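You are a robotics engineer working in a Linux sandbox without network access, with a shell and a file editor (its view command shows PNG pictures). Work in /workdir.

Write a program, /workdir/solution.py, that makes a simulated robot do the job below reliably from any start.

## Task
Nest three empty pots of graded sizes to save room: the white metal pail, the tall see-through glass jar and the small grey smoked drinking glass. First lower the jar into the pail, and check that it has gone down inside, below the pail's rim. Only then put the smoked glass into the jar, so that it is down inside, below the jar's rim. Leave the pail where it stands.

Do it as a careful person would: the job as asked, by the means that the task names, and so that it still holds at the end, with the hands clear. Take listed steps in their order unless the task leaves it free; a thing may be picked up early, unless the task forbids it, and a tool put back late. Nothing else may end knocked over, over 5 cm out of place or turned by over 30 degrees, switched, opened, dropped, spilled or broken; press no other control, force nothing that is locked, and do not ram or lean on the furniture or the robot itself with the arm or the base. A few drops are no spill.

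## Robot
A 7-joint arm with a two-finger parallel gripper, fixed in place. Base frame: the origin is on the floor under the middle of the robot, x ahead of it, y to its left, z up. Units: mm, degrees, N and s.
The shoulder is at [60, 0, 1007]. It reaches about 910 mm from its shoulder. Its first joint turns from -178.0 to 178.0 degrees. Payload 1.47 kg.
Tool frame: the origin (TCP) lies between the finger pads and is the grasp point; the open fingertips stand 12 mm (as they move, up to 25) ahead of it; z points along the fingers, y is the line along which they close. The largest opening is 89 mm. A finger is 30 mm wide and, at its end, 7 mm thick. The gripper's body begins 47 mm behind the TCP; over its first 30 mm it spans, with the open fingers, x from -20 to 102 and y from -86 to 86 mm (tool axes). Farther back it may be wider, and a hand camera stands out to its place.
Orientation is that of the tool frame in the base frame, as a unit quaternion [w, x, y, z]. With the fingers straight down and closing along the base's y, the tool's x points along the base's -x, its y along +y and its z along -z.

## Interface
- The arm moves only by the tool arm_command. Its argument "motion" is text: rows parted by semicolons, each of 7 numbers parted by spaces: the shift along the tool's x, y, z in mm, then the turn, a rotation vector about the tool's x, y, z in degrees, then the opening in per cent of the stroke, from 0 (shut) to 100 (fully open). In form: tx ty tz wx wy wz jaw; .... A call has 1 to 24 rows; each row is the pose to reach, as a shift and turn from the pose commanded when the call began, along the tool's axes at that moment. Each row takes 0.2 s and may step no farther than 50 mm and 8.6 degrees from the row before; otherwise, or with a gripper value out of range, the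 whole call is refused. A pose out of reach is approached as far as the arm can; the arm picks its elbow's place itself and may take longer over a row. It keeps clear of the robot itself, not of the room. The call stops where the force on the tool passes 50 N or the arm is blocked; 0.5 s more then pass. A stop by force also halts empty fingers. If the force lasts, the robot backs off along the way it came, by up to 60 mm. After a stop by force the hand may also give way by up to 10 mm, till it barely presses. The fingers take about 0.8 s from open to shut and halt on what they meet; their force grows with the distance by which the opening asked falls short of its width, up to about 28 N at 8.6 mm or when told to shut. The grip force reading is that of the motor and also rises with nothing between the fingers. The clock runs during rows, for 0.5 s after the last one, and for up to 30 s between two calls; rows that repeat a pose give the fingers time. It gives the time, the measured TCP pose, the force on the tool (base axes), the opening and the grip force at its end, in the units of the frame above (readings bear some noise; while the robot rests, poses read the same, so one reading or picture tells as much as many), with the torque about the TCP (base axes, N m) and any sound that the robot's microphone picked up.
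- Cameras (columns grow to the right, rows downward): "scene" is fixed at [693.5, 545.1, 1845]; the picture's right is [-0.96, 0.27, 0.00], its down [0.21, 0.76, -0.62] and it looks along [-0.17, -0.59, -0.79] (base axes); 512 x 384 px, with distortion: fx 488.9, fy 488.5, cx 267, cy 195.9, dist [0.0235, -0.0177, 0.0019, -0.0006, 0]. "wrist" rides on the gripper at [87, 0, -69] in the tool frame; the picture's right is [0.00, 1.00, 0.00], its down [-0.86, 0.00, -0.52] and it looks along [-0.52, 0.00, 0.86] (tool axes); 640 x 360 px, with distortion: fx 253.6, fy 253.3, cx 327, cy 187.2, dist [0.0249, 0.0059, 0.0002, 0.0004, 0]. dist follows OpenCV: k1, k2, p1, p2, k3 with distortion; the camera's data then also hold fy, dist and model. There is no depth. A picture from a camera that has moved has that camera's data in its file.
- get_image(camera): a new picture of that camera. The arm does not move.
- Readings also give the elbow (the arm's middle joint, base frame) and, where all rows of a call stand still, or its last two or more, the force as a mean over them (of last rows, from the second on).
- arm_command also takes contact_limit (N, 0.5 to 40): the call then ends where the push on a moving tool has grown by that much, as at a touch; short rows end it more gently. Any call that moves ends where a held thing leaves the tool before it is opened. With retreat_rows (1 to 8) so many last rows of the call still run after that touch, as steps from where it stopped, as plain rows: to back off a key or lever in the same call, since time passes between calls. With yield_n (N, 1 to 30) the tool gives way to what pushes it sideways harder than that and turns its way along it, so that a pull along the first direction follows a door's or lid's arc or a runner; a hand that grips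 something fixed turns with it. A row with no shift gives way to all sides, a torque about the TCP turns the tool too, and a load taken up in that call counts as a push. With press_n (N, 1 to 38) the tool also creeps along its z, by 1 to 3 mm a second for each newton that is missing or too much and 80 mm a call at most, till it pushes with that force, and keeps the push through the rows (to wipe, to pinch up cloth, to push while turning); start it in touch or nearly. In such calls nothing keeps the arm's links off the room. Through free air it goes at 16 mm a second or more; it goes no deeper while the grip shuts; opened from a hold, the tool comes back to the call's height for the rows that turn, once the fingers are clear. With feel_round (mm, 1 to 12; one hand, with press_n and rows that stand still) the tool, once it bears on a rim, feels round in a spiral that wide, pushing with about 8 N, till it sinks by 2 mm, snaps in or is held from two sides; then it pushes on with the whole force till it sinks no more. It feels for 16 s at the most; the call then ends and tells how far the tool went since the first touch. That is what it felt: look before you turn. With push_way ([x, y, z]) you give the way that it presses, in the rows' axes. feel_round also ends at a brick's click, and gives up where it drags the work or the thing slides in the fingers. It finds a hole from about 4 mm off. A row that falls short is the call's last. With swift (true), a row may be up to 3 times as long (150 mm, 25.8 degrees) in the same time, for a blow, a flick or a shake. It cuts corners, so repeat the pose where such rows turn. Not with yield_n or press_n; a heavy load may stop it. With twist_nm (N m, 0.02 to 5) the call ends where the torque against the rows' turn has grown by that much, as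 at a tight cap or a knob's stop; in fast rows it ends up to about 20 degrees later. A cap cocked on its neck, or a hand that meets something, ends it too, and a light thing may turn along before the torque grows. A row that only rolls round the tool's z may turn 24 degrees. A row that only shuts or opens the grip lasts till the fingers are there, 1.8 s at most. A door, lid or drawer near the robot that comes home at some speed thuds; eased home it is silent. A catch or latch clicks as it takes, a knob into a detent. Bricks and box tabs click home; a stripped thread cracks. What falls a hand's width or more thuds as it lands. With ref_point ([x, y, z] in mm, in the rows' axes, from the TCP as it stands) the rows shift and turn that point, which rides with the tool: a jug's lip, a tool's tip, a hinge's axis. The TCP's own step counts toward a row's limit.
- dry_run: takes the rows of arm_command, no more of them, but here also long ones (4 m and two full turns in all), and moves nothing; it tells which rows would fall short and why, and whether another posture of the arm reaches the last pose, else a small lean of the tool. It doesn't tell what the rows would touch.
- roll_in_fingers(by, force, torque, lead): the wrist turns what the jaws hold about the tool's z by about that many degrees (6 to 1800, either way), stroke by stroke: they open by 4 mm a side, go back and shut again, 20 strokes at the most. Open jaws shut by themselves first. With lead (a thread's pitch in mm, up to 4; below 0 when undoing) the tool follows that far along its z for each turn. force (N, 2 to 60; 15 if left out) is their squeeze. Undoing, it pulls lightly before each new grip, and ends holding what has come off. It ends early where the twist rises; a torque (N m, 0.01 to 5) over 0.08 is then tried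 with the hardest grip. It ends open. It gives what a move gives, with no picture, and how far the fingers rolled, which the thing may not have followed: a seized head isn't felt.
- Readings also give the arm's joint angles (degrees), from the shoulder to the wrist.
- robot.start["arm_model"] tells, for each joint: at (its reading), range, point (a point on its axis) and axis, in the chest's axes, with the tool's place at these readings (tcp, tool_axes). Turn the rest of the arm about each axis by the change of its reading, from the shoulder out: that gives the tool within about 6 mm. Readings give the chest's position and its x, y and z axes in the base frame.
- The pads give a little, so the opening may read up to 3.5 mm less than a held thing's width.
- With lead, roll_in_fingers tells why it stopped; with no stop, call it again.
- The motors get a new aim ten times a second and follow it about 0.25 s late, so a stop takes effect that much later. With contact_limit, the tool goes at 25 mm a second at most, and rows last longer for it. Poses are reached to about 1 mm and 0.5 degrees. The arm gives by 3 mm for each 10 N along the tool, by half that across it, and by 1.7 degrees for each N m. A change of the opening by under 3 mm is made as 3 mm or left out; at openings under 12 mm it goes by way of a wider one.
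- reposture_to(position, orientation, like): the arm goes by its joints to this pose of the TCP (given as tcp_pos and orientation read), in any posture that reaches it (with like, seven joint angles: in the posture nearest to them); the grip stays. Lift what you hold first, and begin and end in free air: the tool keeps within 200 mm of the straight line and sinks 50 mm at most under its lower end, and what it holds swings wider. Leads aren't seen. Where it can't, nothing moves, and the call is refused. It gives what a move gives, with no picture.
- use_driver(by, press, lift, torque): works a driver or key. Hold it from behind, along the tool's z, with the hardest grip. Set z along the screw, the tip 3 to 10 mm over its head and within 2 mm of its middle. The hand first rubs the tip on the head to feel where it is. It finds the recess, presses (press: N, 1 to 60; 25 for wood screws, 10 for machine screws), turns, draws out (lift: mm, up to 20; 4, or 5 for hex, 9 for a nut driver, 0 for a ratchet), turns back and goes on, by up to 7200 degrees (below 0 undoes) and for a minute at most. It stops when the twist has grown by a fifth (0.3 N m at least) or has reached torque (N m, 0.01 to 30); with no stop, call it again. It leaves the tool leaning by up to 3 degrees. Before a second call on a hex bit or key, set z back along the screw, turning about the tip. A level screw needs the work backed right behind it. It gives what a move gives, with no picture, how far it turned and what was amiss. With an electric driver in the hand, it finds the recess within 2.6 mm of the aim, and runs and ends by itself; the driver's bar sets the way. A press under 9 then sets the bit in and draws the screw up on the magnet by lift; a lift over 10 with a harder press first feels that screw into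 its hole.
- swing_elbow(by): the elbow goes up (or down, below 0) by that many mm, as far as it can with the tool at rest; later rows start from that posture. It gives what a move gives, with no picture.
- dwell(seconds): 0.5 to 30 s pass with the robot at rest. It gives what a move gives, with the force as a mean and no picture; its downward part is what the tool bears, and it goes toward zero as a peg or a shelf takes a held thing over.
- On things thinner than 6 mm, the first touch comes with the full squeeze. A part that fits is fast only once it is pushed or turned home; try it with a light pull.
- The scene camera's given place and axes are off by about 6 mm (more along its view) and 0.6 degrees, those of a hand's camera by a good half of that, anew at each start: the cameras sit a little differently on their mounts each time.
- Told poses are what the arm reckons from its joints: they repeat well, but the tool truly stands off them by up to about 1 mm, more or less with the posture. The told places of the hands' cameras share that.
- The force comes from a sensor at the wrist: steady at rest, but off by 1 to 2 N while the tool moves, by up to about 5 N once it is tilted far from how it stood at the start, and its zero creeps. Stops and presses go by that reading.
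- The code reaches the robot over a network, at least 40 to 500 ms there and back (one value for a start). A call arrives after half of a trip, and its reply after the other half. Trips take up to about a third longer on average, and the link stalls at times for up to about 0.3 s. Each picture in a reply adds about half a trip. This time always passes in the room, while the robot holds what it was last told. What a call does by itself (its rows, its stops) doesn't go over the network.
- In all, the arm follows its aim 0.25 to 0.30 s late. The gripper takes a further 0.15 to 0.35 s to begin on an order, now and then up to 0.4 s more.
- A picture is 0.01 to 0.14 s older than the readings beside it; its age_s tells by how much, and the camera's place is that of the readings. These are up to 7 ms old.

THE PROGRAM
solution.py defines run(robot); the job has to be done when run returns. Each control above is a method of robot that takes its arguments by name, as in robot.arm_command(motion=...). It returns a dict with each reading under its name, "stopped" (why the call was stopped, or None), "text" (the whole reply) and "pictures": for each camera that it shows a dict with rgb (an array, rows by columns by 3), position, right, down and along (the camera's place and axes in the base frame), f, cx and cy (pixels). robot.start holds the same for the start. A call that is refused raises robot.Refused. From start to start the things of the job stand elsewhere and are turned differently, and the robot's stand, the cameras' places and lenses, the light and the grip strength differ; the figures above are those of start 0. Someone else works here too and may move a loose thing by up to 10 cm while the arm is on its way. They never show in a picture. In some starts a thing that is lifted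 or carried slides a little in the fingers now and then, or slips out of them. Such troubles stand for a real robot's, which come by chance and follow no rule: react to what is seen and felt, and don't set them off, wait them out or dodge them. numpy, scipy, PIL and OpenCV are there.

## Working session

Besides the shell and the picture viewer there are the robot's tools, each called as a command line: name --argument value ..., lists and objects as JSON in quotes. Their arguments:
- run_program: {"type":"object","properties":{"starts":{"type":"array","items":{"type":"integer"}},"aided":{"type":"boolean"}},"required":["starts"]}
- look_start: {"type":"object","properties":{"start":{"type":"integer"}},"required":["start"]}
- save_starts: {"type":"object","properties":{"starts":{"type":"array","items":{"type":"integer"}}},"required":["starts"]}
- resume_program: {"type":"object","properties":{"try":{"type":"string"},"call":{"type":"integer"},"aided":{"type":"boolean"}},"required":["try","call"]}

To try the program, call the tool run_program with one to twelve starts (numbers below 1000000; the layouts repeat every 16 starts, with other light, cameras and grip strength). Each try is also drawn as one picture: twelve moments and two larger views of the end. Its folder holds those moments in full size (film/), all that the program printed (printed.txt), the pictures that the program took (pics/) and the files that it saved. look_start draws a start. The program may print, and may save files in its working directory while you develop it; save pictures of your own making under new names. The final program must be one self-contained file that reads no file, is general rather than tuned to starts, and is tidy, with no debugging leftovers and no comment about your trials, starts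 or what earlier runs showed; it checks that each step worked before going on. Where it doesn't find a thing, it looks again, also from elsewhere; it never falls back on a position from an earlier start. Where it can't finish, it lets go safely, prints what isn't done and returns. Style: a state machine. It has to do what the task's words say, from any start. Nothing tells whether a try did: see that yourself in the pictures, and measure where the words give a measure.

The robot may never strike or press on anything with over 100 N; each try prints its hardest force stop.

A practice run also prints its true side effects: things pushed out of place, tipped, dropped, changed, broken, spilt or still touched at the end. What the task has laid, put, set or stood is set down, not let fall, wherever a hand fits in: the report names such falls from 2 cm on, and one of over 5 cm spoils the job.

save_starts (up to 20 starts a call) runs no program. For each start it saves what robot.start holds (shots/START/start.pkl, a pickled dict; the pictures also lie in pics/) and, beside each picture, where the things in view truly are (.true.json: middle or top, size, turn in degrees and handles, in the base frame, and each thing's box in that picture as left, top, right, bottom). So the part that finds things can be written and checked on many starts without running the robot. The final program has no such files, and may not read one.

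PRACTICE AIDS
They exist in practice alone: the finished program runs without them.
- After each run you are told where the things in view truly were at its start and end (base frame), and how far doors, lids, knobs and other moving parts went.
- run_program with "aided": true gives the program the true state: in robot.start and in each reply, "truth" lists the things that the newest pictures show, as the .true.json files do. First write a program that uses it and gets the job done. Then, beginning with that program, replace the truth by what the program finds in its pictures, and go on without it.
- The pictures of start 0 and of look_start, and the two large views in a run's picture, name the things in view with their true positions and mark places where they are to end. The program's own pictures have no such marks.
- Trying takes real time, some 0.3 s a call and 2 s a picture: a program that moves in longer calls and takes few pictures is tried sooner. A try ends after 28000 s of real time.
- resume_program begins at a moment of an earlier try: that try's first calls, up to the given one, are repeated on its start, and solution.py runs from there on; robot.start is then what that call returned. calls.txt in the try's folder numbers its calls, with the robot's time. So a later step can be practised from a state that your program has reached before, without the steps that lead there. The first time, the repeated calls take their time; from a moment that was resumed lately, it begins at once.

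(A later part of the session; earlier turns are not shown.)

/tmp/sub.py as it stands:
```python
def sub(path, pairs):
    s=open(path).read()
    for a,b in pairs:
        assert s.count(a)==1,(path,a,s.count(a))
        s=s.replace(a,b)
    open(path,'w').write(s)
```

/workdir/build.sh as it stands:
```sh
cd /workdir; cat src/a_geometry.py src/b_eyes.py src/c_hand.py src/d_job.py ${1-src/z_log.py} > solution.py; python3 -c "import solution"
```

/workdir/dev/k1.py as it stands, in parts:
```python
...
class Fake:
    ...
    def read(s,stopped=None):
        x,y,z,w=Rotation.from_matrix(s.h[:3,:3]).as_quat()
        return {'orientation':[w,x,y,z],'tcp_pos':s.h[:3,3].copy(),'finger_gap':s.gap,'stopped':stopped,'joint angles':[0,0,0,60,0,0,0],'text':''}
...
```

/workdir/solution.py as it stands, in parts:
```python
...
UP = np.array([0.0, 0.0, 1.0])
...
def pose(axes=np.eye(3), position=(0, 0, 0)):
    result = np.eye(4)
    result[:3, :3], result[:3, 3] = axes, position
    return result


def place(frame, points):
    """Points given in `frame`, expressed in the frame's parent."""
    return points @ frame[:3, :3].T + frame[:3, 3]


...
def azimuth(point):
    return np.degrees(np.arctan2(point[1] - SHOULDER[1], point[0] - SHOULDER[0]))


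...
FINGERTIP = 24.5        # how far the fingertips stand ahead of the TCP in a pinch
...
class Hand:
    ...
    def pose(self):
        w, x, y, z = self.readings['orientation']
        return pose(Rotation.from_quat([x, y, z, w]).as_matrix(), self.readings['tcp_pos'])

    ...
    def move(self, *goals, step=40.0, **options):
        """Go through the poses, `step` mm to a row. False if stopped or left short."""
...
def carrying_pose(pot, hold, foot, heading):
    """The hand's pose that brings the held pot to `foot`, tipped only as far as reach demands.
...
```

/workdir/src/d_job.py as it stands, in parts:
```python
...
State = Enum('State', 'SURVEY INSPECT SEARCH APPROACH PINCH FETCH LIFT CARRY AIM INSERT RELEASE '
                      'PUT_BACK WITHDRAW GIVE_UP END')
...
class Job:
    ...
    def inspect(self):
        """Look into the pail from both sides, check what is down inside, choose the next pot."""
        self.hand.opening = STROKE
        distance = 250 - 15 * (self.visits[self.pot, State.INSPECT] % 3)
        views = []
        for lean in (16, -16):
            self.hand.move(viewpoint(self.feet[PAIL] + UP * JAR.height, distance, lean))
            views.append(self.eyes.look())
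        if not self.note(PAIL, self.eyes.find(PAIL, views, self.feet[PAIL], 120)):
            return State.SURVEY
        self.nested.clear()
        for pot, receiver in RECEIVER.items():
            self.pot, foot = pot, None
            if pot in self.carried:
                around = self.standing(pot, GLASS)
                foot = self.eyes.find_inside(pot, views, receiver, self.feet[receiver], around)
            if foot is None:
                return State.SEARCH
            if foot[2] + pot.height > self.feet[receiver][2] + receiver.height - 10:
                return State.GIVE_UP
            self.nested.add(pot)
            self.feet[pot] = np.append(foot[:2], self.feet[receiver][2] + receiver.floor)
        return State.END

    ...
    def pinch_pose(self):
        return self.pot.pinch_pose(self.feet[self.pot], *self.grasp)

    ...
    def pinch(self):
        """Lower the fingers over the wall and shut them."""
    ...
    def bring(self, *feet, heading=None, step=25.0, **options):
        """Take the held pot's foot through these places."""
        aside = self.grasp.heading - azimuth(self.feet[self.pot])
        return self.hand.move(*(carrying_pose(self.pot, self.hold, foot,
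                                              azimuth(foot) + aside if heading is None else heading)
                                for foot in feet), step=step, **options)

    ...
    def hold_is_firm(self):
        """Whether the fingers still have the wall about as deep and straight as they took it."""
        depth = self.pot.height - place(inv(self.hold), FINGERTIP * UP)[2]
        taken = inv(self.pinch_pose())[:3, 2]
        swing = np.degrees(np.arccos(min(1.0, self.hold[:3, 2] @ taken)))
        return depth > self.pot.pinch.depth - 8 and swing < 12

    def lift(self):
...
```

```bash
cd /workdir && python3 - <<'EOF'
exec(open('/tmp/sub.py').read())
sub('src/d_job.py',[
("""        depth = self.pot.height - place(inv(self.hold), FINGERTIP * UP)[2]
        taken = inv(self.pinch_pose())[:3, 2]
        swing = np.degrees(np.arccos(min(1.0, self.hold[:3, 2] @ taken)))
        return depth > self.pot.pinch.depth - 8 and swing < 12
""","""        taken = inv(self.pinch_pose()) @ pose(position=self.feet[self.pot])
        slide = place(inv(self.hold) - inv(taken), FINGERTIP * UP)[2]
        swing = np.degrees(np.arccos(min(1.0, self.hold[:3, 2] @ taken[:3, 2])))
        return slide < 8 and swing < 12
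"""),
("""receiver.height - 10:
                return State.GIVE_UP
""","""receiver.height - 10:
                return State.INSPECT
"""),
])
EOF
sh build.sh ""; awk 'length>100{print FILENAME": "FNR": "length}' solution.py
(python3 dev/k1.py 0 30 > /tmp/a.txt 2>&1 & python3 dev/k1.py 200 230 > /tmp/b.txt 2>&1; wait); cat /tmp/a.txt /tmp/b.txt | cut -c1-200
sed -n '/---- picking up/,$p' solution.py
```

```text
4 OK   791/60 475/95 606/107 spare {} room {'insert:j': -2, 'release:j': -2} fetch 0 aim 2
11 OK   781/-9 707/-35 665/-49 spare {} room {'release:j': -1} fetch 0 aim 2
13 OK   768/-20 863/3 798/-4 spare {} room {} fetch 2 aim 2
17 OK   705/32 447/10 706/16 spare {'release:j': 0} room {} fetch 0 aim 2
204 OK   790/3 768/31 463/20 spare {} room {'release:j': -1} fetch 0 aim 2
210 OK   457/54 756/27 872/38 spare {} room {} fetch 2 aim 2
215 OK   798/57 807/26 474/26 spare {} room {'release:j': -1} fetch 1 aim 2
217 FAIL 703/53 722/78 839/94 spare {} room {} fetch 0 aim 1
225 OK   799/31 539/-6 839/2 spare {} room {'release:j': -2} fetch 0 aim 2
    # ---- picking up

    def pinch_pose(self):
        return self.pot.pinch_pose(self.feet[self.pot], *self.grasp)

    def still_there(self):
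        """Measure the pot's place again. False if it is gone or has been moved."""
        foot = self.eyes.find(self.pot, [self.eyes.look()], self.feet[self.pot], 120)
        if foot is None:
            return False
        moved = norm(foot - self.feet[self.pot])
        self.feet[self.pot] = foot
        return moved < 12

    def neighbours(self):
        """The other pots on the counter, as (shape, foot) pairs."""
        return [(HANDLES if pot is PAIL else pot, foot) for pot, foot in self.feet.items()
                if pot is not self.pot and pot not in self.nested]

    def approach(self):
        """Bring the open fingers to just above the pot's rim."""
        goal = self.feet[RECEIVER[self.pot]] + UP * self.pot.release.aim
        self.grasp = plan_grasp(self.pot, self.feet[self.pot], goal, self.neighbours())
        if self.grasp is None:
            return State.GIVE_UP
        self.hand.opening = self.pot.pinch.opening
        self.hand.move(raised(self.pinch_pose()))
        for above_rim in (70, 22):
            hover = backed_off(self.pinch_pose(), self.pot.pinch.depth + above_rim)
            if not self.hand.move(hover) or not self.still_there():
                return State.WITHDRAW
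        return State.PINCH

    def pinch(self):
        """Lower the fingers over the wall and shut them."""
        hand = self.pinch_pose()
        self.hand.move(backed_off(hand, self.pot.pinch.depth + 14))
        self.hand.move(hand, step=5, contact_limit=4)
        if self.hand.pose[2, 3] - hand[2, 3] > 5 or not self.still_there():
            return State.WITHDRAW
        self.hand.grip(0)
        if self.hand.gap < EMPTY_GAP:
            return State.WITHDRAW
        self.hold = inv(self.hand.pose) @ pose(turn('z', self.grasp.heading), self.feet[self.pot])
        return State.LIFT if self.grasp.tilt <= MAX_NESTING_TILT else State.FETCH

    def fetch(self):
        """Ease a pot that stands too far off to a nearer place, just clear of the counter."""
        foot, hand = self.feet[self.pot], self.hand.pose
        nearer = nearer_stand(self.pot, foot, hand, self.stands, self.neighbours())
        if nearer is None:
            return State.LIFT
        way = nearer - foot
        self.hand.move(shifted(hand, 8 * UP + 4 * way / norm(way)), shifted(hand, 8 * UP + way),
                       step=4, contact_limit=12)
        self.hand.move(shifted(self.hand.pose, UP * (hand - self.hand.pose)[2, 3]), step=2)
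        self.feet[self.pot] = foot + (self.hand.pose - hand)[:3, 3] * [1, 1, 0]
        self.let_go()
        return State.WITHDRAW

    def bring(self, *feet, heading=None, step=25.0, **options):
        """Take the held pot's foot through these places."""
        aside = self.grasp.heading - azimuth(self.feet[self.pot])
        return self.hand.move(*(carrying_pose(self.pot, self.hold, foot,
                                              azimuth(foot) + aside if heading is None else heading)
                                for foot in feet), step=step, **options)

    def measure_hold(self, view):
        """Measure how the pot hangs in the fingers. False if it isn't there."""
        if self.hand.gap < EMPTY_GAP:
            return False
        hold = self.eyes.find_held(self.pot, view, self.hold, self.standing(self.pot))
        if hold is not None:
            self.hold = hold
        return hold is not None

    def hold_is_firm(self):
        """Whether the fingers still have the wall about as deep and straight as they took it."""
        taken = inv(self.pinch_pose()) @ pose(position=self.feet[self.pot])
        slide = place(inv(self.hold) - inv(taken), FINGERTIP * UP)[2]
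        swing = np.degrees(np.arccos(min(1.0, self.hold[:3, 2] @ taken[:3, 2])))
        return slide < 8 and swing < 12

    def lift(self):
        """Lift the pot a little and check the hold before going higher."""
        self.bring(self.feet[self.pot] + UP * LIFT_HEIGHT, step=10)
        if self.measure_hold(self.eyes.look()) and self.hold_is_firm():
            return State.CARRY
        return State.PUT_BACK

    # ---- nesting

    def way_up(self):
        """Waypoints for the foot from its stand up to the carrying height, wide of the pail."""
        start = self.feet[self.pot]
        for swing in sorted(range(-30, 31, 3), key=abs):
            high = polar(min(radius(start), CARRY_RADIUS), azimuth(start) + swing, CARRY_HEIGHT)
            if way_is_free(self.pot, start, high, [(HANDLES, self.feet[PAIL])]):
                break
        else:
            high = np.append(start[:2], CARRY_HEIGHT)
        return [start + UP * (GLASS.height + 25), high]

    def carry(self):
        """Raise the pot higher than the pail's rim."""
        self.carried.add(self.pot)
        arrived = self.bring(*self.way_up())
        return State.AIM if self.measure_hold(self.eyes.look()) and arrived else State.PUT_BACK

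    def aim(self):
        """Hold the pot short of its receiver, where the camera sees both, and measure both."""
        pot, receiver = self.pot, RECEIVER[self.pot]
        mouth, pail = self.feet[receiver], self.feet[PAIL]
        tries = self.visits[pot, State.AIM] - 1
        short = polar(radius(mouth) - 65, azimuth(mouth) + (0, 3, -3)[tries % 3], CARRY_HEIGHT)
        self.bring(short, heading=best_heading(self.hold, mouth + UP * PAIL.height)[0])
        view = self.eyes.look()
        if not self.measure_hold(view):
            return State.PUT_BACK
        held = [(pot, self.hand.pose @ self.hold)]
        if not self.note(PAIL, self.eyes.find(PAIL, [view], pail, 120, held)):
            return State.AIM
        moved = self.feet[PAIL] - pail
        if receiver is JAR:
            self.feet[JAR] = mouth + moved
            foot = self.eyes.find(JAR, [view], mouth + moved, 20, held + self.standing(JAR, pot))
            if foot is None:
                return State.AIM
            self.feet[JAR] = foot
        return State.INSERT if norm(moved) < 15 else State.AIM

    def insert(self):
        """Lower the pot into its receiver as far as it goes, feeling for a touch."""
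        pot, receiver = self.pot, RECEIVER[self.pot]
        at = self.feet[receiver]
        floor, rim = at[2] + receiver.floor, at[2] + receiver.height
        over = [np.append(at[:2], height) for height in (CARRY_HEIGHT - 12, rim + 12)]
        heading = best_heading(self.hold, over[-1])[0]
        if not self.bring(*over, heading=heading):
            return State.AIM
        heights = [*np.arange(rim - 8, floor + 6, -6), floor + 2]
        walls = [(wall, self.feet[wall]) for wall in {PAIL, receiver}]
        way = plan_descent(pot, self.hold, self.hand.gap + 6, heading, at, heights, walls)
        if way and self.hand.move(*way[:-2], step=7.5, contact_limit=3.5):
            overshoot = [shifted(way[-1], -8 * UP)] if len(way) == len(heights) else []
            self.hand.move(*way[-2:], *overshoot, step=2.2, contact_limit=3)
        self.measure_hold(self.eyes.look())
        foot = (self.hand.pose @ self.hold)[:3, 3] - at
        if self.hand.gap < EMPTY_GAP or (foot[2] < pot.release.limit and norm(foot[:2]) < 30):
            return State.RELEASE
        self.hand.move(*(hand for hand in way[::-1] if hand[2, 3] > self.hand.pose[2, 3]))
        self.bring(*over[::-1], heading=heading)
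        return State.AIM

    # ---- letting go

    def let_go(self):
        """Open just enough to free the wall, and draw the fingers out of the pot."""
        self.hand.grip(self.hand.gap + 10)
        self.hold = None
        self.hand.move(backed_off(self.hand.pose, self.pot.pinch.depth + 12), step=6)

    def release(self):
        """Leave the pot in its receiver."""
        self.let_go()
        return State.WITHDRAW

    def put_back(self):
        """Set a held pot down on the counter at the place where it stood."""
        if self.hand.gap < EMPTY_GAP:
            return State.WITHDRAW
        foot = self.feet[self.pot]
        now = (self.hand.pose @ self.hold)[:3, 3]
        if now[2] > foot[2] + 2 * LIFT_HEIGHT:
            low, high = self.way_up()
            clear = polar(min(radius(now), CARRY_RADIUS), azimuth(now), CARRY_HEIGHT)
            self.bring(clear + UP * SAG, high + UP * SAG, low)
        if self.bring(foot + UP * 10, heading=self.grasp.heading, step=5, contact_limit=3):
            self.bring(foot - UP * 10, heading=self.grasp.heading, step=2, contact_limit=2.5)
        self.let_go()
        return State.WITHDRAW

    def withdraw(self):
        """Take the empty hand up and away, to see where the pot is now."""
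        self.hold = None
        self.hand.move(raised(self.hand.pose), step=25)
        if self.hand.pose[2, 3] < SAFE_HEIGHT - 20:
            return State.WITHDRAW
        return State.INSPECT if self.pot in self.carried else State.SEARCH

    def give_up(self):
        """Set down whatever is held and take the hand away."""
        if self.hold is not None:
            self.put_back()
        self.withdraw()
        return State.END


def run(robot):
    Job(robot).run()
```

```bash
cd /workdir && python3 - <<'EOF'
exec(open('/tmp/sub.py').read())
sub('src/d_job.py',[
("""        slide = place(inv(self.hold) - inv(taken), FINGERTIP * UP)[2]
""","""        tips = FINGERTIP * UP
        slide = place(inv(self.hold), tips)[2] - place(inv(taken), tips)[2]
"""),
("""        if self.bring(foot + UP * 10, heading=self.grasp.heading, step=5, contact_limit=3):
            self.bring(foot - UP * 10, heading=self.grasp.heading, step=2, contact_limit=2.5)
""","""        self.bring(foot + UP * 10, heading=self.grasp.heading, step=5, contact_limit=3)
        self.bring(foot - UP * 10, heading=self.grasp.heading, step=2, contact_limit=2.5)
"""),
("""        aside = self.grasp.heading - azimuth(self.feet[self.pot])
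        return self.hand.move(*(carrying_pose(self.pot, self.hold, foot,
                                              azimuth(foot) + aside if heading is None else heading)
                                for foot in feet), step=step, **options)
""","""        aside = self.grasp.heading - azimuth(self.feet[self.pot])
        headings = [azimuth(foot) + aside if heading is None else heading for foot in feet]
        hands = [carrying_pose(self.pot, self.hold, *stop) for stop in zip(feet, headings)]
        return self.hand.move(*hands, step=step, **options)
"""),
('''"""Take the held pot's foot through these places."""''','''"""Take the held pot's foot through these places; with no heading it turns with the arm."""'''),
])
EOF
sh build.sh ""; awk 'length>100{print FILENAME": "FNR": "length}' solution.py; grep -nE "open\(|pickle|truth|trace|print\(" solution.py; md5sum solution.py; rm -rf dev/src_final; cp -r src dev/src_final
```

```text
728:                print('The robot refused a move:', refusal)
731:            print(f'{"Done" if pot in self.nested else "Not done"}: '
3b91fc818270ae592463de5bc2f525ba  solution.py
```

run_program --starts '[1000,1001,1002,1003,1004,1005,1006,1007,1008,1009,1010,1011]'

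```text
start 1000: the program ran to its end; ended at 125 s after 73 calls; force stops 0; side effects: none; picture: runs/030_start1000/film.png
truly, at the start (base frame, mm): tall glass jar middle [591.0, 371.0, 1013.0], turned -154.0 degrees; detergent pail middle [317.0, 541.0, 1028.0], turned 106.0 degrees; smoked glass middle [763.0, 340.0, 961.0], turned 51.0 degrees
truly, at the end (base frame, mm): tall glass jar middle [330.0, 536.0, 1015.0], turned -125.0 degrees; detergent pail middle [317.0, 541.0, 1028.0], turned 106.0 degrees; smoked glass middle [324.0, 540.0, 967.0], turned 77.0 degrees; cream hinged tin lid middle [345.0, 855.0, 988.0], turned to -0.0 degrees (shut 0.0, open 105.0); yellow duster middle [137.0, 757.0, 926.0], its own corners [[-4.0, 731.0, 926.0], [158.0, 618.0, 926.0], [272.0, 781.0, 926.0], [110.0, 894.0, 926.0]], 100% lying open
truly, parts that move: cream hinged tin lid turns from 0 (shut) to 105 (open) degrees: -0 at the start, -0 to -0 on the way, -0 at the end
Done: the jar down inside the pail, below its rim.
Done: the smoked glass down inside the jar, below its rim.

start 1001: the program ran to its end; ended at 135 s after 80 calls; force stops 0; side effects: none; picture: runs/030_start1001/film.png
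truly, at the start (base frame, mm): tall glass jar middle [738.0, 66.0, 1013.0], turned 6.0 degrees; detergent pail middle [482.0, 305.0, 1028.0], turned 110.0 degrees; smoked glass middle [728.0, -89.0, 961.0], turned -89.0 degrees
truly, at the end (base frame, mm): tall glass jar middle [492.0, 297.0, 1015.0], turned 38.0 degrees; detergent pail middle [482.0, 305.0, 1028.0], turned 110.0 degrees; smoked glass middle [483.0, 315.0, 967.0], turned -34.0 degrees
truly, parts that move: green soap dispenser pump slides from 0 (shut) to 13 (open) mm: -0 at the start, -0 to -0 on the way, -0 at the end; pink soap dispenser pump slides from 0 (shut) to 13 (open) mm: -0 at the start, -0 to -0 on the way, -0 at the end; cream hinged tin lid turns from 0 (shut) to 105 (open) degrees: -0 at the start, -0 to -0 on the way, -0 at the end; sink tap spout turns from -60 (shut) to 60 (open) degrees: 0 at the start, 0 to 0 on the way, 0 at the end; sink tap lever turns from 0 (shut) to 28 (open) degrees: -0 at the start, -0 to -0 on the way, -0 at the end
Done: the jar down inside the pail, below its rim.
Done: the smoked glass down inside the jar, below its rim.

start 1002: the program ran to its end; ended at 129 s after 81 calls; force stops 0; side effects: none; picture: runs/030_start1002/film.png
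truly, at the start (base frame, mm): tall glass jar middle [649.0, 403.0, 1013.0], turned 78.0 degrees; detergent pail middle [369.0, 614.0, 1028.0], turned -111.0 degrees; smoked glass middle [687.0, 224.0, 961.0], turned 97.0 degrees
truly, at the end (base frame, mm): tall glass jar middle [381.0, 612.0, 1015.0], turned 114.0 degrees; detergent pail middle [369.0, 614.0, 1028.0], turned -111.0 degrees; smoked glass middle [371.0, 627.0, 967.0], turned 147.0 degrees; sealed softener can middle [571.0, 751.0, 1066.0], turned -48.0 degrees; cream hinged tin lid middle [239.0, 820.0, 988.0], turned to -0.0 degrees (shut 0.0, open 105.0)
truly, parts that move: cream hinged tin lid turns from 0 (shut) to 105 (open) degrees: -0 at the start, -0 to -0 on the way, -0 at the end; green soap dispenser pump slides from 0 (shut) to 13 (open) mm: -0 at the start, -0 to -0 on the way, -0 at the end; pink soap dispenser pump slides from 0 (shut) to 13 (open) mm: -0 at the start, -0 to -0 on the way, -0 at the end
Done: the jar down inside the pail, below its rim.
Done: the smoked glass down inside the jar, below its rim.

start 1003: the program ran to its end; ended at 125 s after 72 calls; force stops 0; side effects: none; picture: runs/030_start1003/film.png
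truly, at the start (base frame, mm): tall glass jar middle [845.0, -119.0, 1013.0], turned 0.0 degrees; detergent pail middle [732.0, 172.0, 1028.0], turned -164.0 degrees; smoked glass middle [667.0, -94.0, 961.0], turned 146.0 degrees
truly, at the end (base frame, mm): tall glass jar middle [748.0, 167.0, 1015.0], turned 30.0 degrees; detergent pail middle [731.0, 173.0, 1028.0], turned -163.0 degrees; smoked glass middle [752.0, 176.0, 967.0], turned 179.0 degrees; sealed softener can middle [1085.0, 177.0, 1066.0], turned -93.0 degrees
truly, parts that move: cream hinged tin lid turns from 0 (shut) to 105 (open) degrees: -0 at the start, -0 to -0 on the way, -0 at the end
Done: the jar down inside the pail, below its rim.
Done: the smoked glass down inside the jar, below its rim.

start 1004: the program ran to its end; ended at 134 s after 74 calls; force stops 0; side effects: none; picture: runs/030_start1004/film.png
truly, at the start (base frame, mm): tall glass jar middle [780.0, -97.0, 1013.0], turned 58.0 degrees; detergent pail middle [482.0, 197.0, 1028.0], turned 167.0 degrees; smoked glass middle [672.0, -234.0, 961.0], turned -78.0 degrees
truly, at the end (base frame, mm): tall glass jar middle [489.0, 183.0, 1015.0], turned 94.0 degrees; detergent pail middle [482.0, 197.0, 1028.0], turned 167.0 degrees; smoked glass middle [492.0, 185.0, 967.0], turned 1.0 degrees
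truly, parts that move: green soap dispenser pump slides from 0 (shut) to 13 (open) mm: -0 at the start, -0 to -0 on the way, -0 at the end; pink soap dispenser pump slides from 0 (shut) to 13 (open) mm: -0 at the start, -0 to -0 on the way, -0 at the end; sink tap spout turns from -60 (shut) to 60 (open) degrees: 0 at the start, 0 to 0 on the way, 0 at the end
Done: the jar down inside the pail, below its rim.
Done: the smoked glass down inside the jar, below its rim.

start 1005: the program ran to its end; ended at 122 s after 72 calls; force stops 0; side effects: none; picture: runs/030_start1005/film.png
truly, at the start (base frame, mm): tall glass jar middle [722.0, -200.0, 1013.0], turned -42.0 degrees; detergent pail middle [580.0, 104.0, 1028.0], turned 56.0 degrees; smoked glass middle [782.0, -341.0, 961.0], turned 31.0 degrees
truly, at the end (base frame, mm): tall glass jar middle [585.0, 91.0, 1015.0], turned 0.0 degrees; detergent pail middle [580.0, 104.0, 1028.0], turned 56.0 degrees; smoked glass middle [582.0, 102.0, 967.0], turned 83.0 degrees
Done: the jar down inside the pail, below its rim.
Done: the smoked glass down inside the jar, below its rim.

start 1006: the program ran to its end; ended at 130 s after 72 calls; force stops 0; side effects: none; picture: runs/030_start1006/film.png
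truly, at the start (base frame, mm): tall glass jar middle [587.0, -126.0, 1013.0], turned -81.0 degrees; detergent pail middle [564.0, 141.0, 1028.0], turned 64.0 degrees; smoked glass middle [800.0, -260.0, 961.0], turned 138.0 degrees
truly, at the end (base frame, mm): tall glass jar middle [575.0, 125.0, 1015.0], turned -44.0 degrees; detergent pail middle [564.0, 141.0, 1028.0], turned 64.0 degrees; smoked glass middle [584.0, 140.0, 967.0], turned 163.0 degrees
truly, parts that move: cream hinged tin lid turns from 0 (shut) to 105 (open) degrees: -0 at the start, -0 to -0 on the way, -0 at the end; green soap dispenser pump slides from 0 (shut) to 13 (open) mm: -0 at the start, -0 to -0 on the way, -0 at the end; pink soap dispenser pump slides from 0 (shut) to 13 (open) mm: -0 at the start, -0 to -0 on the way, -0 at the end
Done: the jar down inside the pail, below its rim.
Done: the smoked glass down inside the jar, below its rim.

start 1007: the program ran to its end; ended at 135 s after 72 calls; force stops 0; side effects: none; picture: runs/030_start1007/film.png
truly, at the start (base frame, mm): tall glass jar middle [801.0, -174.0, 1013.0], turned 166.0 degrees; detergent pail middle [642.0, 50.0, 1028.0], turned 163.0 degrees; smoked glass middle [672.0, -338.0, 961.0], turned 54.0 degrees
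truly, at the end (base frame, mm): tall glass jar middle [652.0, 43.0, 1015.0], turned -170.0 degrees; detergent pail middle [642.0, 50.0, 1028.0], turned 163.0 degrees; smoked glass middle [660.0, 55.0, 967.0], turned 85.0 degrees
truly, parts that move: cream hinged tin lid turns from 0 (shut) to 105 (open) degrees: -0 at the start, -0 to -0 on the way, -0 at the end
Done: the jar down inside the pail, below its rim.
Done: the smoked glass down inside the jar, below its rim.

start 1008: the program ran to its end; ended at 120 s after 72 calls; force stops 0; side effects: none; picture: runs/030_start1008/film.png
truly, at the start (base frame, mm): tall glass jar middle [793.0, -108.0, 1013.0], turned -15.0 degrees; detergent pail middle [705.0, 154.0, 1028.0], turned -88.0 degrees; smoked glass middle [712.0, -242.0, 961.0], turned -61.0 degrees
truly, at the end (base frame, mm): tall glass jar middle [714.0, 138.0, 1015.0], turned 12.0 degrees; detergent pail middle [705.0, 154.0, 1028.0], turned -88.0 degrees; smoked glass middle [715.0, 155.0, 967.0], turned -30.0 degrees; sealed softener can middle [985.0, 127.0, 1066.0], turned -93.0 degrees; cream hinged tin lid middle [799.0, 410.0, 988.0], turned to -0.0 degrees (shut 0.0, open 105.0); cream hinged tin middle [800.0, 410.0, 955.0], turned -90.0 degrees
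truly, parts that move: cream hinged tin lid turns from 0 (shut) to 105 (open) degrees: -0 at the start, -0 to -0 on the way, -0 at the end; green soap dispenser pump slides from 0 (shut) to 13 (open) mm: -0 at the start, -0 to -0 on the way, -0 at the end; pink soap dispenser pump slides from 0 (shut) to 13 (open) mm: -0 at the start, -0 to -0 on the way, -0 at the end
Done: the jar down inside the pail, below its rim.
Done: the smoked glass down inside the jar, below its rim.

start 1009: the program ran to its end; ended at 108 s after 72 calls; force stops 0; side effects: none; picture: runs/030_start1009/film.png
truly, at the start (base frame, mm): tall glass jar middle [814.0, -115.0, 1013.0], turned 142.0 degrees; detergent pail middle [527.0, 130.0, 1028.0], turned -87.0 degrees; smoked glass middle [552.0, -107.0, 961.0], turned -26.0 degrees
truly, at the end (base frame, mm): tall glass jar middle [542.0, 120.0, 1015.0], turned 179.0 degrees; detergent pail middle [527.0, 130.0, 1028.0], turned -87.0 degrees; smoked glass middle [549.0, 113.0, 967.0], turned 3.0 degrees
truly, parts that move: green soap dispenser pump slides from 0 (shut) to 13 (open) mm: -0 at the start, -0 to -0 on the way, -0 at the end; pink soap dispenser pump slides from 0 (shut) to 13 (open) mm: -0 at the start, -0 to -0 on the way, -0 at the end; cream hinged tin lid turns from 0 (shut) to 105 (open) degrees: -0 at the start, -0 to -0 on the way, -0 at the end
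Done: the jar down inside the pail, below its rim.
Done: the smoked glass down inside the jar, below its rim.

start 1010: the program ran to its end; ended at 119 s after 72 calls; force stops 0; side effects: none; picture: runs/030_start1010/film.png
truly, at the start (base frame, mm): tall glass jar middle [624.0, -284.0, 1013.0], turned -21.0 degrees; detergent pail middle [624.0, 155.0, 1028.0], turned -74.0 degrees; smoked glass middle [811.0, -299.0, 961.0], turned 83.0 degrees
truly, at the end (base frame, mm): tall glass jar middle [627.0, 149.0, 1015.0], turned 21.0 degrees; detergent pail middle [624.0, 155.0, 1028.0], turned -74.0 degrees; smoked glass middle [623.0, 167.0, 967.0], turned 131.0 degrees
truly, parts that move: cream hinged tin lid turns from 0 (shut) to 105 (open) degrees: -0 at the start, -0 to -0 on the way, -0 at the end; green soap dispenser pump slides from 0 (shut) to 13 (open) mm: -0 at the start, -0 to -0 on the way, -0 at the end
Done: the jar down inside the pail, below its rim.
Done: the smoked glass down inside the jar, below its rim.

start 1011: the program ran to its end; ended at 172 s after 96 calls; force stops 0; side effects: none; picture: runs/030_start1011/film.png
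truly, at the start (base frame, mm): tall glass jar middle [813.0, -140.0, 1013.0], turned -111.0 degrees; detergent pail middle [792.0, 178.0, 1028.0], turned 107.0 degrees; smoked glass middle [685.0, -288.0, 961.0], turned -50.0 degrees
truly, at the end (base frame, mm): tall glass jar middle [795.0, 167.0, 1015.0], turned -52.0 degrees; detergent pail middle [792.0, 178.0, 1028.0], turned 107.0 degrees; smoked glass middle [797.0, 178.0, 967.0], turned 28.0 degrees; sealed softener can middle [1085.0, 177.0, 1066.0], turned -93.0 degrees; cream hinged tin lid middle [899.0, 460.0, 988.0], turned to -0.0 degrees (shut 0.0, open 105.0)
truly, parts that move: cream hinged tin lid turns from 0 (shut) to 105 (open) degrees: -0 at the start, -0 to -0 on the way, -0 at the end; green soap dispenser pump slides from 0 (shut) to 13 (open) mm: -0 at the start, -0 to -0 on the way, -0 at the end
Done: the jar down inside the pail, below its rim.
Done: the smoked glass down inside the jar, below its rim.
```

```bash
cd /workdir && md5sum solution.py && wc -l solution.py && ls runs | tail -20 && cat runs/030_start1011/printed.txt && ls runs/030_start1011
```

```text
3b91fc818270ae592463de5bc2f525ba  solution.py
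1008 solution.py
027_start402
027_start404
027_start407
027_start409
027_start413
027_start414
028_start402
029_start103
030_start1000
030_start1001
030_start1002
030_start1003
030_start1004
030_start1005
030_start1006
030_start1007
030_start1008
030_start1009
030_start1010
030_start1011
Done: the jar down inside the pail, below its rim.
Done: the smoked glass down inside the jar, below its rim.
calls.txt
film
film.png
pics
printed.txt
solution.py
```

```bash
cd /workdir && sed -n 1,520p solution.py
```

```text
"""Nest three pots: lower the glass jar into the pail, then put the smoked glass into the jar.

The jar and the glass are carried by a pinch on their wall. Lengths are in mm, angles in
degrees; a pose is a 4 x 4 matrix in the base frame.
"""
import itertools
from collections import Counter, namedtuple
from enum import Enum

import cv2
import numpy as np
from numpy.linalg import inv, norm
from scipy import ndimage
from scipy.spatial.transform import Rotation

# ---------------------------------------------------------------------------------- geometry

UP = np.array([0.0, 0.0, 1.0])
SHOULDER = np.array([60.0, 0.0, 1007.0])
ARM_LENGTH = 648.9      # shoulder to wrist centre, stretched
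HAND_LENGTH = 247.0     # wrist centre to TCP, along the tool
WRIST_OFFSET = 76.0     # wrist centre to TCP, across the tool
REACH_MARGIN = 10.0


def turn(axis, degrees):
    return Rotation.from_euler(axis, degrees, degrees=True).as_matrix()


def pose(axes=np.eye(3), position=(0, 0, 0)):
    result = np.eye(4)
    result[:3, :3], result[:3, 3] = axes, position
    return result


def place(frame, points):
    """Points given in `frame`, expressed in the frame's parent."""
    return points @ frame[:3, :3].T + frame[:3, 3]


def shifted(frame, by):
    return pose(frame[:3, :3], frame[:3, 3] + by)


def backed_off(hand, rise):
    """The hand drawn back along its fingers, or steeper if they lie flat, until `rise` higher."""
    fingers = hand[:3, 2]
    level = fingers[:2] / max(-fingers[2], 1.25 * norm(fingers[:2]))
    return shifted(hand, np.append(-level, 1) * rise)


def rotation_vector(frame):
    return Rotation.from_matrix(frame[:3, :3]).as_rotvec(degrees=True)


def azimuth(point):
    return np.degrees(np.arctan2(point[1] - SHOULDER[1], point[0] - SHOULDER[0]))


def radius(point):
    return norm((point - SHOULDER)[:2])


def polar(distance, heading, height):
    return turn('z', heading) @ [distance, 0, 0] + [SHOULDER[0], SHOULDER[1], height]


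def circle(count):
    angles = np.linspace(0, 2 * np.pi, count, endpoint=False)
    return np.column_stack([np.cos(angles), np.sin(angles), 0 * angles])


def between(start, goal, share):
    """The pose part of the way from start to goal, swinging round the shoulder."""
    swing = azimuth(goal[:3, 3]) - azimuth(start[:3, 3])

    def swung(frame, angle):
        return pose(turn('z', angle), SHOULDER) @ shifted(frame, -SHOULDER)

    goal = swung(goal, -swing)
    step = inv(start) @ goal
    axes = Rotation.from_rotvec(rotation_vector(step) * share, degrees=True).as_matrix()
    return swung(start @ pose(axes, step[:3, 3] * share), swing * share)


def hand_axes(heading, tilt, lean=0.0):
    """Fingers down and camera toward `heading`; tilt swings the fingers that way, lean toward y."""
    return turn('z', heading) @ turn('x', 180 - lean) @ turn('y', tilt)


def wrist_centre(hand):
    """Where the wrist is when the arm keeps it as near the shoulder as it can."""
    on_axis = hand[:3, 3] - HAND_LENGTH * hand[:3, 2]
    across = np.cross(hand[:3, 2], np.cross(on_axis - SHOULDER, hand[:3, 2]))
    return on_axis - WRIST_OFFSET * across / norm(across)


def spare_reach(hand):
    """How much farther the arm could stretch with the hand in this pose."""
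    return ARM_LENGTH - norm(wrist_centre(hand) - SHOULDER)


def climb(merit, start, steps, halvings):
    """Pattern search for a maximum; `merit` rates a whole batch of parameter vectors."""
    best, steps = np.array(start, float), np.array(steps, float)
    moves = np.array(list(itertools.product((0, -1, 1), repeat=len(best))))
    for _ in range(halvings + 1):
        for _ in range(12):
            trials = best + moves * steps
            values = merit(trials)
            winner = int(np.argmax(values))
            best = trials[winner]
            if winner == 0:
                break
        steps /= 2
    return best, values[winner]


# ---------------------------------------------------------------------------- hand and pots

STROKE = 89.0
FINGER_WIDTH = 31.0
FINGERTIP = 24.5        # how far the fingertips stand ahead of the TCP in a pinch
# Boxes as x, y and z ranges in the tool frame; for a finger, y counts outward from its pad.
FINGER_BOXES = (((-15.5, 15.5), (0, 7), (-14, 25)), ((-9, 9), (7, 13), (-14, 17)),
                ((-15, 15), (2, 18), (-46, -15)), ((-8, 8), (18, 25), (-46, -24)),
                ((-7, 7), (25, 38), (-46, -31)), ((-6, 6), (38, 51), (-50, -35)))
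BODY_BOXES = (((-21, 21), (-35, 35), (-80, -47)), ((-13, 13), (-52, 52), (-150, -52)),
              ((-32, 32), (-35, 35), (-150, -80)), ((-54, -32), (-15, 15), (-118, -80)),
              ((70, 104), (-14, 14), (-98, -64)), ((-40, 40), (-40, 40), (-290, -150)))


def box_points(box, spacing):
    sides = [np.linspace(low, high, int((high - low) / spacing) + 2) for low, high in box]
    return np.array(list(itertools.product(*sides)))


def on_fingers(points, gap):
    """Points given from a finger's pad, on both fingers at this opening, in the tool frame."""
    link, pivot = 55.0, 8.2
    retreat = np.sqrt(link ** 2 - pivot ** 2) - np.sqrt(link ** 2 - (gap / 2 - pivot) ** 2)
    return [(points + [0, gap / 2, -retreat]) * [1, side, 1] for side in (1, -1)]


def finger_parts(gap, spacing):
    """Points that fill each box of both fingers."""
    return [part for box in FINGER_BOXES for part in on_fingers(box_points(box, spacing), gap)]


def hand_points(gap):
    return np.vstack(finger_parts(gap, 7) + [box_points(box, 16) for box in BODY_BOXES])


# How a pot is pinched: the fingers straddle the wall at `radius`, leaning to match its slope,
# with their tips `depth` below the rim. Tilted fingers cover more of the round wall, of which
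# they may take `span`; the share `ahead` of their slant lies beyond the pot's widest point.
Pinch = namedtuple('Pinch', 'radius depth span ahead lean tilts opening')
# What a camera sees of a pot: circles as (radius, height) and the cone that forms its sides.
# It counts as seen where these match the picture's edges at `least` so well.
Looks = namedtuple('Looks', 'rings cone least')
# How high above its receiver's foot a pot's foot is to be when the hand lets go, and may be.
Release = namedtuple('Release', 'aim limit')


class Pot:
    """A solid of revolution, given by the section of its wall as (radius, height) pairs."""

    def __init__(self, name, outside, inside, looks=None, pinch=None, release=None):
        self.name, self.looks, self.pinch, self.release = name, looks, pinch, release
        self.outside = np.array(outside, float)
        self.radius, self.height = self.outside.max(axis=0)
        self.floor_radius, self.floor = inside[-1]
        section = np.zeros((400, 300), np.uint8)
        corners = np.array([(0, 0), *outside, *inside, (0, self.floor)])
        cv2.fillPoly(section, [np.round(corners).astype(np.int32)], 1)
        self.distances = (ndimage.distance_transform_edt(1 - section)
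                          - ndimage.distance_transform_edt(section))

    def clearance(self, points):
        """Distance of points, given from the middle of the foot, to the standing pot."""
        where = [points[..., 2], np.hypot(points[..., 0], points[..., 1])]
        return ndimage.map_coordinates(self.distances, where, order=1, mode='nearest')

    def skin(self):
        """Points on the outer wall."""
        heights = np.linspace(0, self.height, int(self.height / 5))
        radii = np.interp(heights, self.outside[:, 1], self.outside[:, 0])
        return np.vstack([r * circle(24) + z * UP for r, z in zip(radii, heights)])

    def pinch_pose(self, foot, heading, tilt, side):
        """The hand's pose for a pinch on the right (side 1) or left (side -1) of the wall."""
        pinch = self.pinch
        cos, tan = np.cos(np.radians(tilt)), np.tan(np.radians(tilt))
        depth = min(pinch.depth, (pinch.span - FINGER_WIDTH / 2 * (cos + 1 / cos)) / tan)
        share = depth / pinch.depth
        ahead = pinch.ahead * depth * tan + 12 * (1 - share)
        across = pinch.radius + pinch.ahead * depth * share * np.tan(np.radians(pinch.lean))
        tips = foot + hand_axes(heading, 0) @ [ahead, side * across, depth - self.height]
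        axes = hand_axes(heading, tilt, side * share * pinch.lean)
        return pose(axes, tips - FINGERTIP * axes[:, 2])


PAIL = Pot(
    'pail',
    outside=[(80, 0), (89, 197), (92, 198), (92, 205)],
    inside=[(86, 205), (76, 3)],
    looks=Looks(rings=[(93.2, 205), (87.9, 205)], cone=[(81, 10), (89, 190)], least=0.5))
HANDLES = Pot(
    'pail with its handles, whichever way they point',
    outside=[(80, 0), (88, 170), (135, 175), (135, 196), (92, 205)],
    inside=[(86, 205), (76, 3)])
JAR = Pot(
    'jar',
    outside=[(55, 0), (56.7, 3), (56.7, 132), (46.5, 157), (50.5, 158), (50.5, 172)],
    inside=[(46, 172), (44, 157), (52, 130), (52, 4)],
    looks=Looks(rings=[(51.4, 171.5), (48.5, 172), (48, 161), (44.6, 159), (56.3, 134), (55, 3)],
                cone=[(56.7, 5), (56.7, 130)], least=0.36),
    pinch=Pinch(radius=46.5, depth=41, span=63, ahead=0.6, lean=9, tilts=range(22, 71, 3),
                opening=42),
    release=Release(aim=3, limit=19))
GLASS = Pot(
    'smoked glass',
    outside=[(29, 0), (34, 68)],
    inside=[(30, 68), (25, 8)],
    looks=Looks(rings=[(33.5, 68), (31.3, 70), (29.5, -1), (24, 10)],
                cone=[(29.5, 2), (33.5, 66)], least=0.42),
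    pinch=Pinch(radius=29, depth=20, span=46, ahead=0.55, lean=-4, tilts=range(15, 64, 3),
                opening=44),
    release=Release(aim=95, limit=125))
COUNTER_TOP = 926.0


# ------------------------------------------------------------------------------------ vision

# The wrist camera's nominal pose in the tool frame; its axes are right, down and along.
CAMERA = pose(turn('y', -31.15) @ turn('z', 90), (87, 0, -69))
# Lines of an open finger's outline in the picture, as (from, to, outward) from its pad.
FINGER_OUTLINE = (((15.1, 2, 23.7), (15.1, 6.5, 23.7), (0, 0, 1)),
                  ((15.1, 7, 22.7), (15.1, 7, 12.7), (0, 1, 0)),
                  ((8.6, 13, 13.7), (8.6, 13, -9.3), (0, 1, 0)),
                  ((11.6, 0, 22.4), (-12.4, 0, 22.4), (0, -1, 0)),
                  ((-15.4, 0, 18.7), (-15.4, 0, -6.3), (0, -1, 0)))
# How far a held pot tends to stray: along its x, y and z, and in turns about its x and y.
HOLD_PLAY = np.array([4, 2, 8, 4, 7])
NEAREST, FARTHEST = 350.0, 950.0     # where pots are looked for, from the shoulder
LEAST_INSIDE = 0.45     # the match asked of a pot inside another, whose round walls mimic it


def edge_field(rgb, blur=0.9, grain=0.008):
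    """Each pixel's edge direction as a doubled angle, scaled by how much it stands out."""
    image = cv2.GaussianBlur(np.log(rgb.astype(np.float32) + 20), (0, 0), blur)
    dx, dy = cv2.Sobel(image, -1, 1, 0, scale=1 / 8), cv2.Sobel(image, -1, 0, 1, scale=1 / 8)
    parts = (dx * dx - dy * dy, 2 * dx * dy, dx * dx + dy * dy)
    tensor = cv2.GaussianBlur(np.dstack([part.mean(axis=2) for part in parts]), (0, 0), 0.7)
    around = cv2.GaussianBlur(np.sqrt(tensor[..., 2]), (0, 0), 3)[..., None]
    return tensor[..., :2] / np.sqrt(tensor[..., 2:] + grain ** 2) / (around + grain)


def outline(looks, eyes, count):
    """Points, tangents and weights of a pot's outline, in its own frame, for each camera place."""
    around = circle(count)
    points = [r * around + z * UP for r, z in looks.rings]
    tangents = [np.cross(UP, around)] * len(points)
    weights = [np.ones(count)] * len(points)
    (r0, z0), (r1, z1) = looks.cone
    slope = (r1 - r0) / (z1 - z0)
    off_axis = norm(eyes[:, :2], axis=1, keepdims=True) + 1e-6
    toward = eyes * [1, 1, 0] / off_axis
    cos = np.clip((r0 + slope * (eyes[:, 2:] - z0)) / off_axis, -1, 1)
    sin = np.sqrt(1 - cos ** 2)
    heights = np.linspace(z0, z1, count // 2)[:, None]
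    for side in (1, -1):
        outward = (cos * toward + side * sin * np.cross(UP, toward))[:, None]
        points.append(outward * (r0 + slope * (heights - z0)) + heights * UP)
        tangents.append(outward * slope + UP + 0 * heights)
        weights.append(sin + 0 * heights.T)

    def joined(parts, rank):
        parts = [np.broadcast_to(part, (len(eyes), *part.shape[-rank:])) for part in parts]
        return np.concatenate(parts, axis=1, dtype=np.float32)

    return joined(points, 2), joined(tangents, 2), joined(weights, 1)


class View:
    """A picture of the wrist camera, reduced to its edges, with the fingers blanked out."""

    def __init__(self, picture, mount, gap):
        self.focal = np.float32([picture['f'], picture['fy']])
        self.middle = np.float32([picture['cx'], picture['cy']])
        lens, distortion = np.diag([*self.focal, 1.0]), np.array(picture['dist'])
        lens[:2, 2] = self.middle
        self.rgb = cv2.undistort(picture['rgb'], lens, distortion)
        self.edges = edge_field(self.rgb)
        axes = np.transpose([picture[name] for name in ('right', 'down', 'along')])
        self.hand = pose(axes, picture['position']) @ inv(CAMERA)
        self.camera = self.hand @ mount
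        clear = cv2.undistort(np.ones(self.rgb.shape[:2], np.uint8), lens, distortion)
        for part in finger_parts(gap, 100):
            corners = self.pixels(place(inv(mount), part)).round().astype(np.int32)
            cv2.fillConvexPoly(clear, cv2.convexHull(corners), 0)
        self.clear = cv2.erode(clear, np.ones((9, 9), np.uint8), borderValue=0)

    def pixels(self, points):
        """Where points, given in the camera's frame, lie in the picture."""
        return points[..., :2] / np.maximum(points[..., 2:], 1) * self.focal + self.middle

    def field(self, others):
        """The edges and where they count, which is not on the rings of the other, known pots."""
        clear = self.clear.copy()
        for pot, frame in others:
            for r, z in pot.looks.rings + [(pot.floor_radius, pot.floor)]:
                ring = place(inv(self.camera) @ frame, r * circle(48) + z * UP)
                if ring[:, 2].min() > 10:
                    cv2.polylines(clear, [self.pixels(ring).round().astype(np.int32)], True, 0, 5)
        return np.dstack([self.edges * clear[..., None], clear])


class Matcher:
    """Rates poses of a pot by how well its outline follows the edges in some views."""

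    def __init__(self, pot, views, others):
        self.looks, self.fields = pot.looks, [(view, view.field(others)) for view in views]

    def __call__(self, feet, axes=np.eye(3), count=36):
        if len(feet) > 1000:
            axes = np.broadcast_to(axes, (len(feet), 3, 3))
            return np.concatenate([self(feet[i:i + 1000], axes[i:i + 1000], count)
                                   for i in range(0, len(feet), 1000)])
        support, seen = 0, 0.3 * count * len(self.looks.rings)
        for view, field in self.fields:
            eyes = view.camera[:3, 3] - feet
            points, tangents, weights = outline(self.looks, (eyes[:, None] @ axes)[:, 0], count)
            to_camera = (np.swapaxes(axes, -1, -2) @ view.camera[:3, :3]).astype(np.float32)
            points = points @ to_camera - (eyes @ view.camera[:3, :3])[:, None].astype(np.float32)
            tangents = tangents @ to_camera
            du, dv = (tangents[..., i] * points[..., 2] - points[..., i] * tangents[..., 2]
                      for i in (0, 1))
            found = cv2.remap(field, view.pixels(points), None, cv2.INTER_LINEAR)
            along = found[..., 0] * (dv * dv - du * du) - 2 * found[..., 1] * du * dv
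            support = support + (along / (du * du + dv * dv + 1e-9) * weights).sum(axis=1)
            seen = seen + (found[..., 2] * weights).sum(axis=1)
        return support / seen


def best_place(match, places, step, axes):
    """The best place and its match, after moving the most promising ones along these axes."""
    rough, candidates = match(places, count=16), []
    while len(candidates) < 8 and rough.max() > -np.inf:
        candidates.append(places[rough.argmax()])
        rough[norm(places - candidates[-1], axis=1) < 2.5 * step] = -np.inf
    steps = np.full(len(axes), step / 2)
    fits = [climb(lambda moves: match(start + moves @ axes), 0 * steps, steps, halvings=3)
            for start in candidates]
    winner = np.argmax([value for _, value in fits])
    return candidates[winner] + fits[winner][0] @ axes, fits[winner][1]


def disc(middle, reach, step):
    """Places on a level grid within `reach` of the middle."""
    offsets = box_points([(-reach, reach)] * 2, step)
    return middle + offsets[norm(offsets, axis=1) <= reach] @ np.eye(3)[:2]


class Eyes:
    """Finds the pots in pictures of the wrist camera; None stands for a pot that isn't seen.

    `others` are (pot, pose) pairs that are known to be in view.
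    """

    def __init__(self, robot, hand):
        self.robot, self.hand, self.mount = robot, hand, CAMERA

    def look(self):
        picture = self.robot.get_image(camera='wrist')['pictures']['wrist']
        return View(picture, self.mount, self.hand.gap)

    def calibrate(self, views):
        """Find where the camera truly sits, from the dark fingers that stay put in all views."""
        brightest = np.log(np.max([view.rgb.mean(axis=2) for view in views], axis=0) + 10)
        lines = np.array(FINGER_OUTLINE)
        edge = np.linspace(lines[:, 0], lines[:, 1], 10)

        def contrast(shifts, width):
            sides = []
            for across in (width, -width):
                beside = (edge + across * lines[:, 2]).reshape(-1, 3)
                points = np.vstack(on_fingers(beside, self.hand.gap))
                where = views[0].pixels(place(inv(CAMERA), points - shifts[:, None]))
                sides.append(cv2.remap(brightest, where.astype(np.float32), None, cv2.INTER_LINEAR))
            return (sides[0] - sides[1]).mean(axis=1)

        shifts = box_points([(-13, 13)] * 3, 1)
        rough = shifts[contrast(shifts, 1).argmax()]
        shift, _ = climb(lambda trials: contrast(trials, 0.5), rough, [0.5] * 3, halvings=2)
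        self.mount = shifted(CAMERA, shift)
        for view in views:
            view.camera = view.hand @ self.mount

    def find(self, pot, views, near, reach, others=(), avoid=()):
        """The foot of a pot standing within `reach` of `near`, at no (place, radius) to avoid."""
        to_rim = min(norm(view.camera[:3, 3] - near - UP * pot.height) for view in views)
        step = np.clip(to_rim / 70, 1.2, 5)
        places = disc(near, reach, step)
        places = places[norm(places - SHOULDER, axis=1) < FARTHEST]
        for at, keep_off in (*avoid, (SHOULDER, NEAREST)):
            places = places[norm((places - at)[:, :2], axis=1) > keep_off]
        if not len(places):
            return None
        foot, value = best_place(Matcher(pot, views, others), places, step, np.eye(3)[:2])
        return foot if value >= pot.looks.least and norm(foot - near) <= reach else None

    def find_inside(self, pot, views, receiver, at, others):
        """The foot, with its measured height, of a pot in the receiver that stands `at`."""
        floor = disc(at + UP * receiver.floor, receiver.floor_radius - pot.outside[0, 0] + 5, 3)
        places = np.vstack([floor + UP * height for height in range(0, 60, 5)])
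        foot, value = best_place(Matcher(pot, views, others), places, 3, np.eye(3))
        return foot if value >= LEAST_INSIDE else None

    def find_held(self, pot, view, hold, others):
        """The pose in the tool frame of a held pot that was last seen at `hold`."""
        match = Matcher(pot, [view], others)
        before, pivot = view.hand @ hold, inv(hold)[:3, 3]

        def poses(strays):
            changes = strays * HOLD_PLAY
            axes = Rotation.from_euler('xy', changes[:, 3:], degrees=True).as_matrix()
            return place(before, pivot - axes @ pivot + changes[:, :3]), before[:3, :3] @ axes

        def merit(strays):
            return match(*poses(strays)) - 0.012 * np.log1p(strays ** 2).sum(axis=1)

        random = np.random.default_rng(0)
        strays = random.normal(size=(12000, 5))
        for kept, spread in ((200, 0.3), (100, 0.2), (50, 0.12), (25, 0.07), (25, 0.04), (1, 0)):
            best = strays[np.argsort(-merit(strays))[:kept]]
            around = np.repeat(best, 12, axis=0) + random.normal(0, spread, (12 * kept, 5))
            strays = np.vstack([best, around])
        feet, axes = poses(best)
        seen = match(feet, axes)[0] >= pot.looks.least
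        return inv(view.hand) @ pose(axes[0], feet[0]) if seen else None


# ------------------------------------------------------------------------------------ motion

class Hand:
    """Moves the tool by poses in the base frame and keeps the latest readings."""

    MAX_ROWS, MAX_TURN = 24, 7.5
    OVERSTRETCHED = 18.0    # under this reading the elbow has gone through its straight position

    def __init__(self, robot):
        self.robot, self.readings = robot, robot.start
        self.opening = STROKE

    @property
    def pose(self):
        w, x, y, z = self.readings['orientation']
        return pose(Rotation.from_quat([x, y, z, w]).as_matrix(), self.readings['tcp_pos'])

    @property
    def gap(self):
        return self.readings['finger_gap']

    def send(self, steps, **options):
        """One call of the arm, with a row for each of the poses, which are in the tool frame."""
        jaw = np.clip(100 * self.opening / STROKE, 0, 100)
        rows = [' '.join('%.2f' % v for v in (*step[:3, 3], *rotation_vector(step), jaw))
                for step in steps]
        self.readings = self.robot.arm_command(motion='; '.join(rows), **options)

    def next_row(self, start, goal, step):
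        """The first of the even rows that lead from start to goal, and how many there are."""
        for rows in itertools.count(max(1, int(norm((goal - start)[:3, 3]) / step))):
            aim = between(start, goal, 1 / rows)
            way = inv(start) @ aim
            if norm(way[:3, 3]) <= step and norm(rotation_vector(way)) <= self.MAX_TURN:
                return aim, rows

    def move(self, *goals, step=40.0, **options):
        """Go through the poses, `step` mm to a row. False if stopped or left short."""
        goals = list(goals)
        while goals:
            start = aim = self.pose
            steps = []
            while goals and len(steps) < self.MAX_ROWS:
                aim, rows = self.next_row(aim, goals[0], step)
                steps.append(inv(start) @ aim)
                if rows == 1:
                    goals.pop(0)
            self.send(steps, **options)
            if self.readings['stopped']:
                return False
            self.mind_elbow()
            if norm((self.pose - aim)[:3, 3]) > 12:
                return False
        return True

    def grip(self, opening):
        self.opening = opening
        self.send([pose()] * 3)

    def reposture(self, goal, like):
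        """Go to `goal` by the joints, in the posture nearest to `like`. False if refused."""
        x, y, z, w = Rotation.from_matrix(goal[:3, :3]).as_quat()
        try:
            self.readings = self.robot.reposture_to(
                position=goal[:3, 3].tolist(), orientation=[w, x, y, z], like=like)
        except self.robot.Refused:
            return False
        return True

    def unfold(self):
        """Take the elbow-up posture, camera outward, from which the whole counter is in reach."""
        for heading in (0, azimuth(self.pose[:3, 3]), 45, -45):
            goal = pose(hand_axes(heading, 25), polar(340, heading, 1330))
            if self.reposture(goal, like=[heading, -30, 0, 80, 0, 65, 0]):
                break

    def mind_elbow(self):
```

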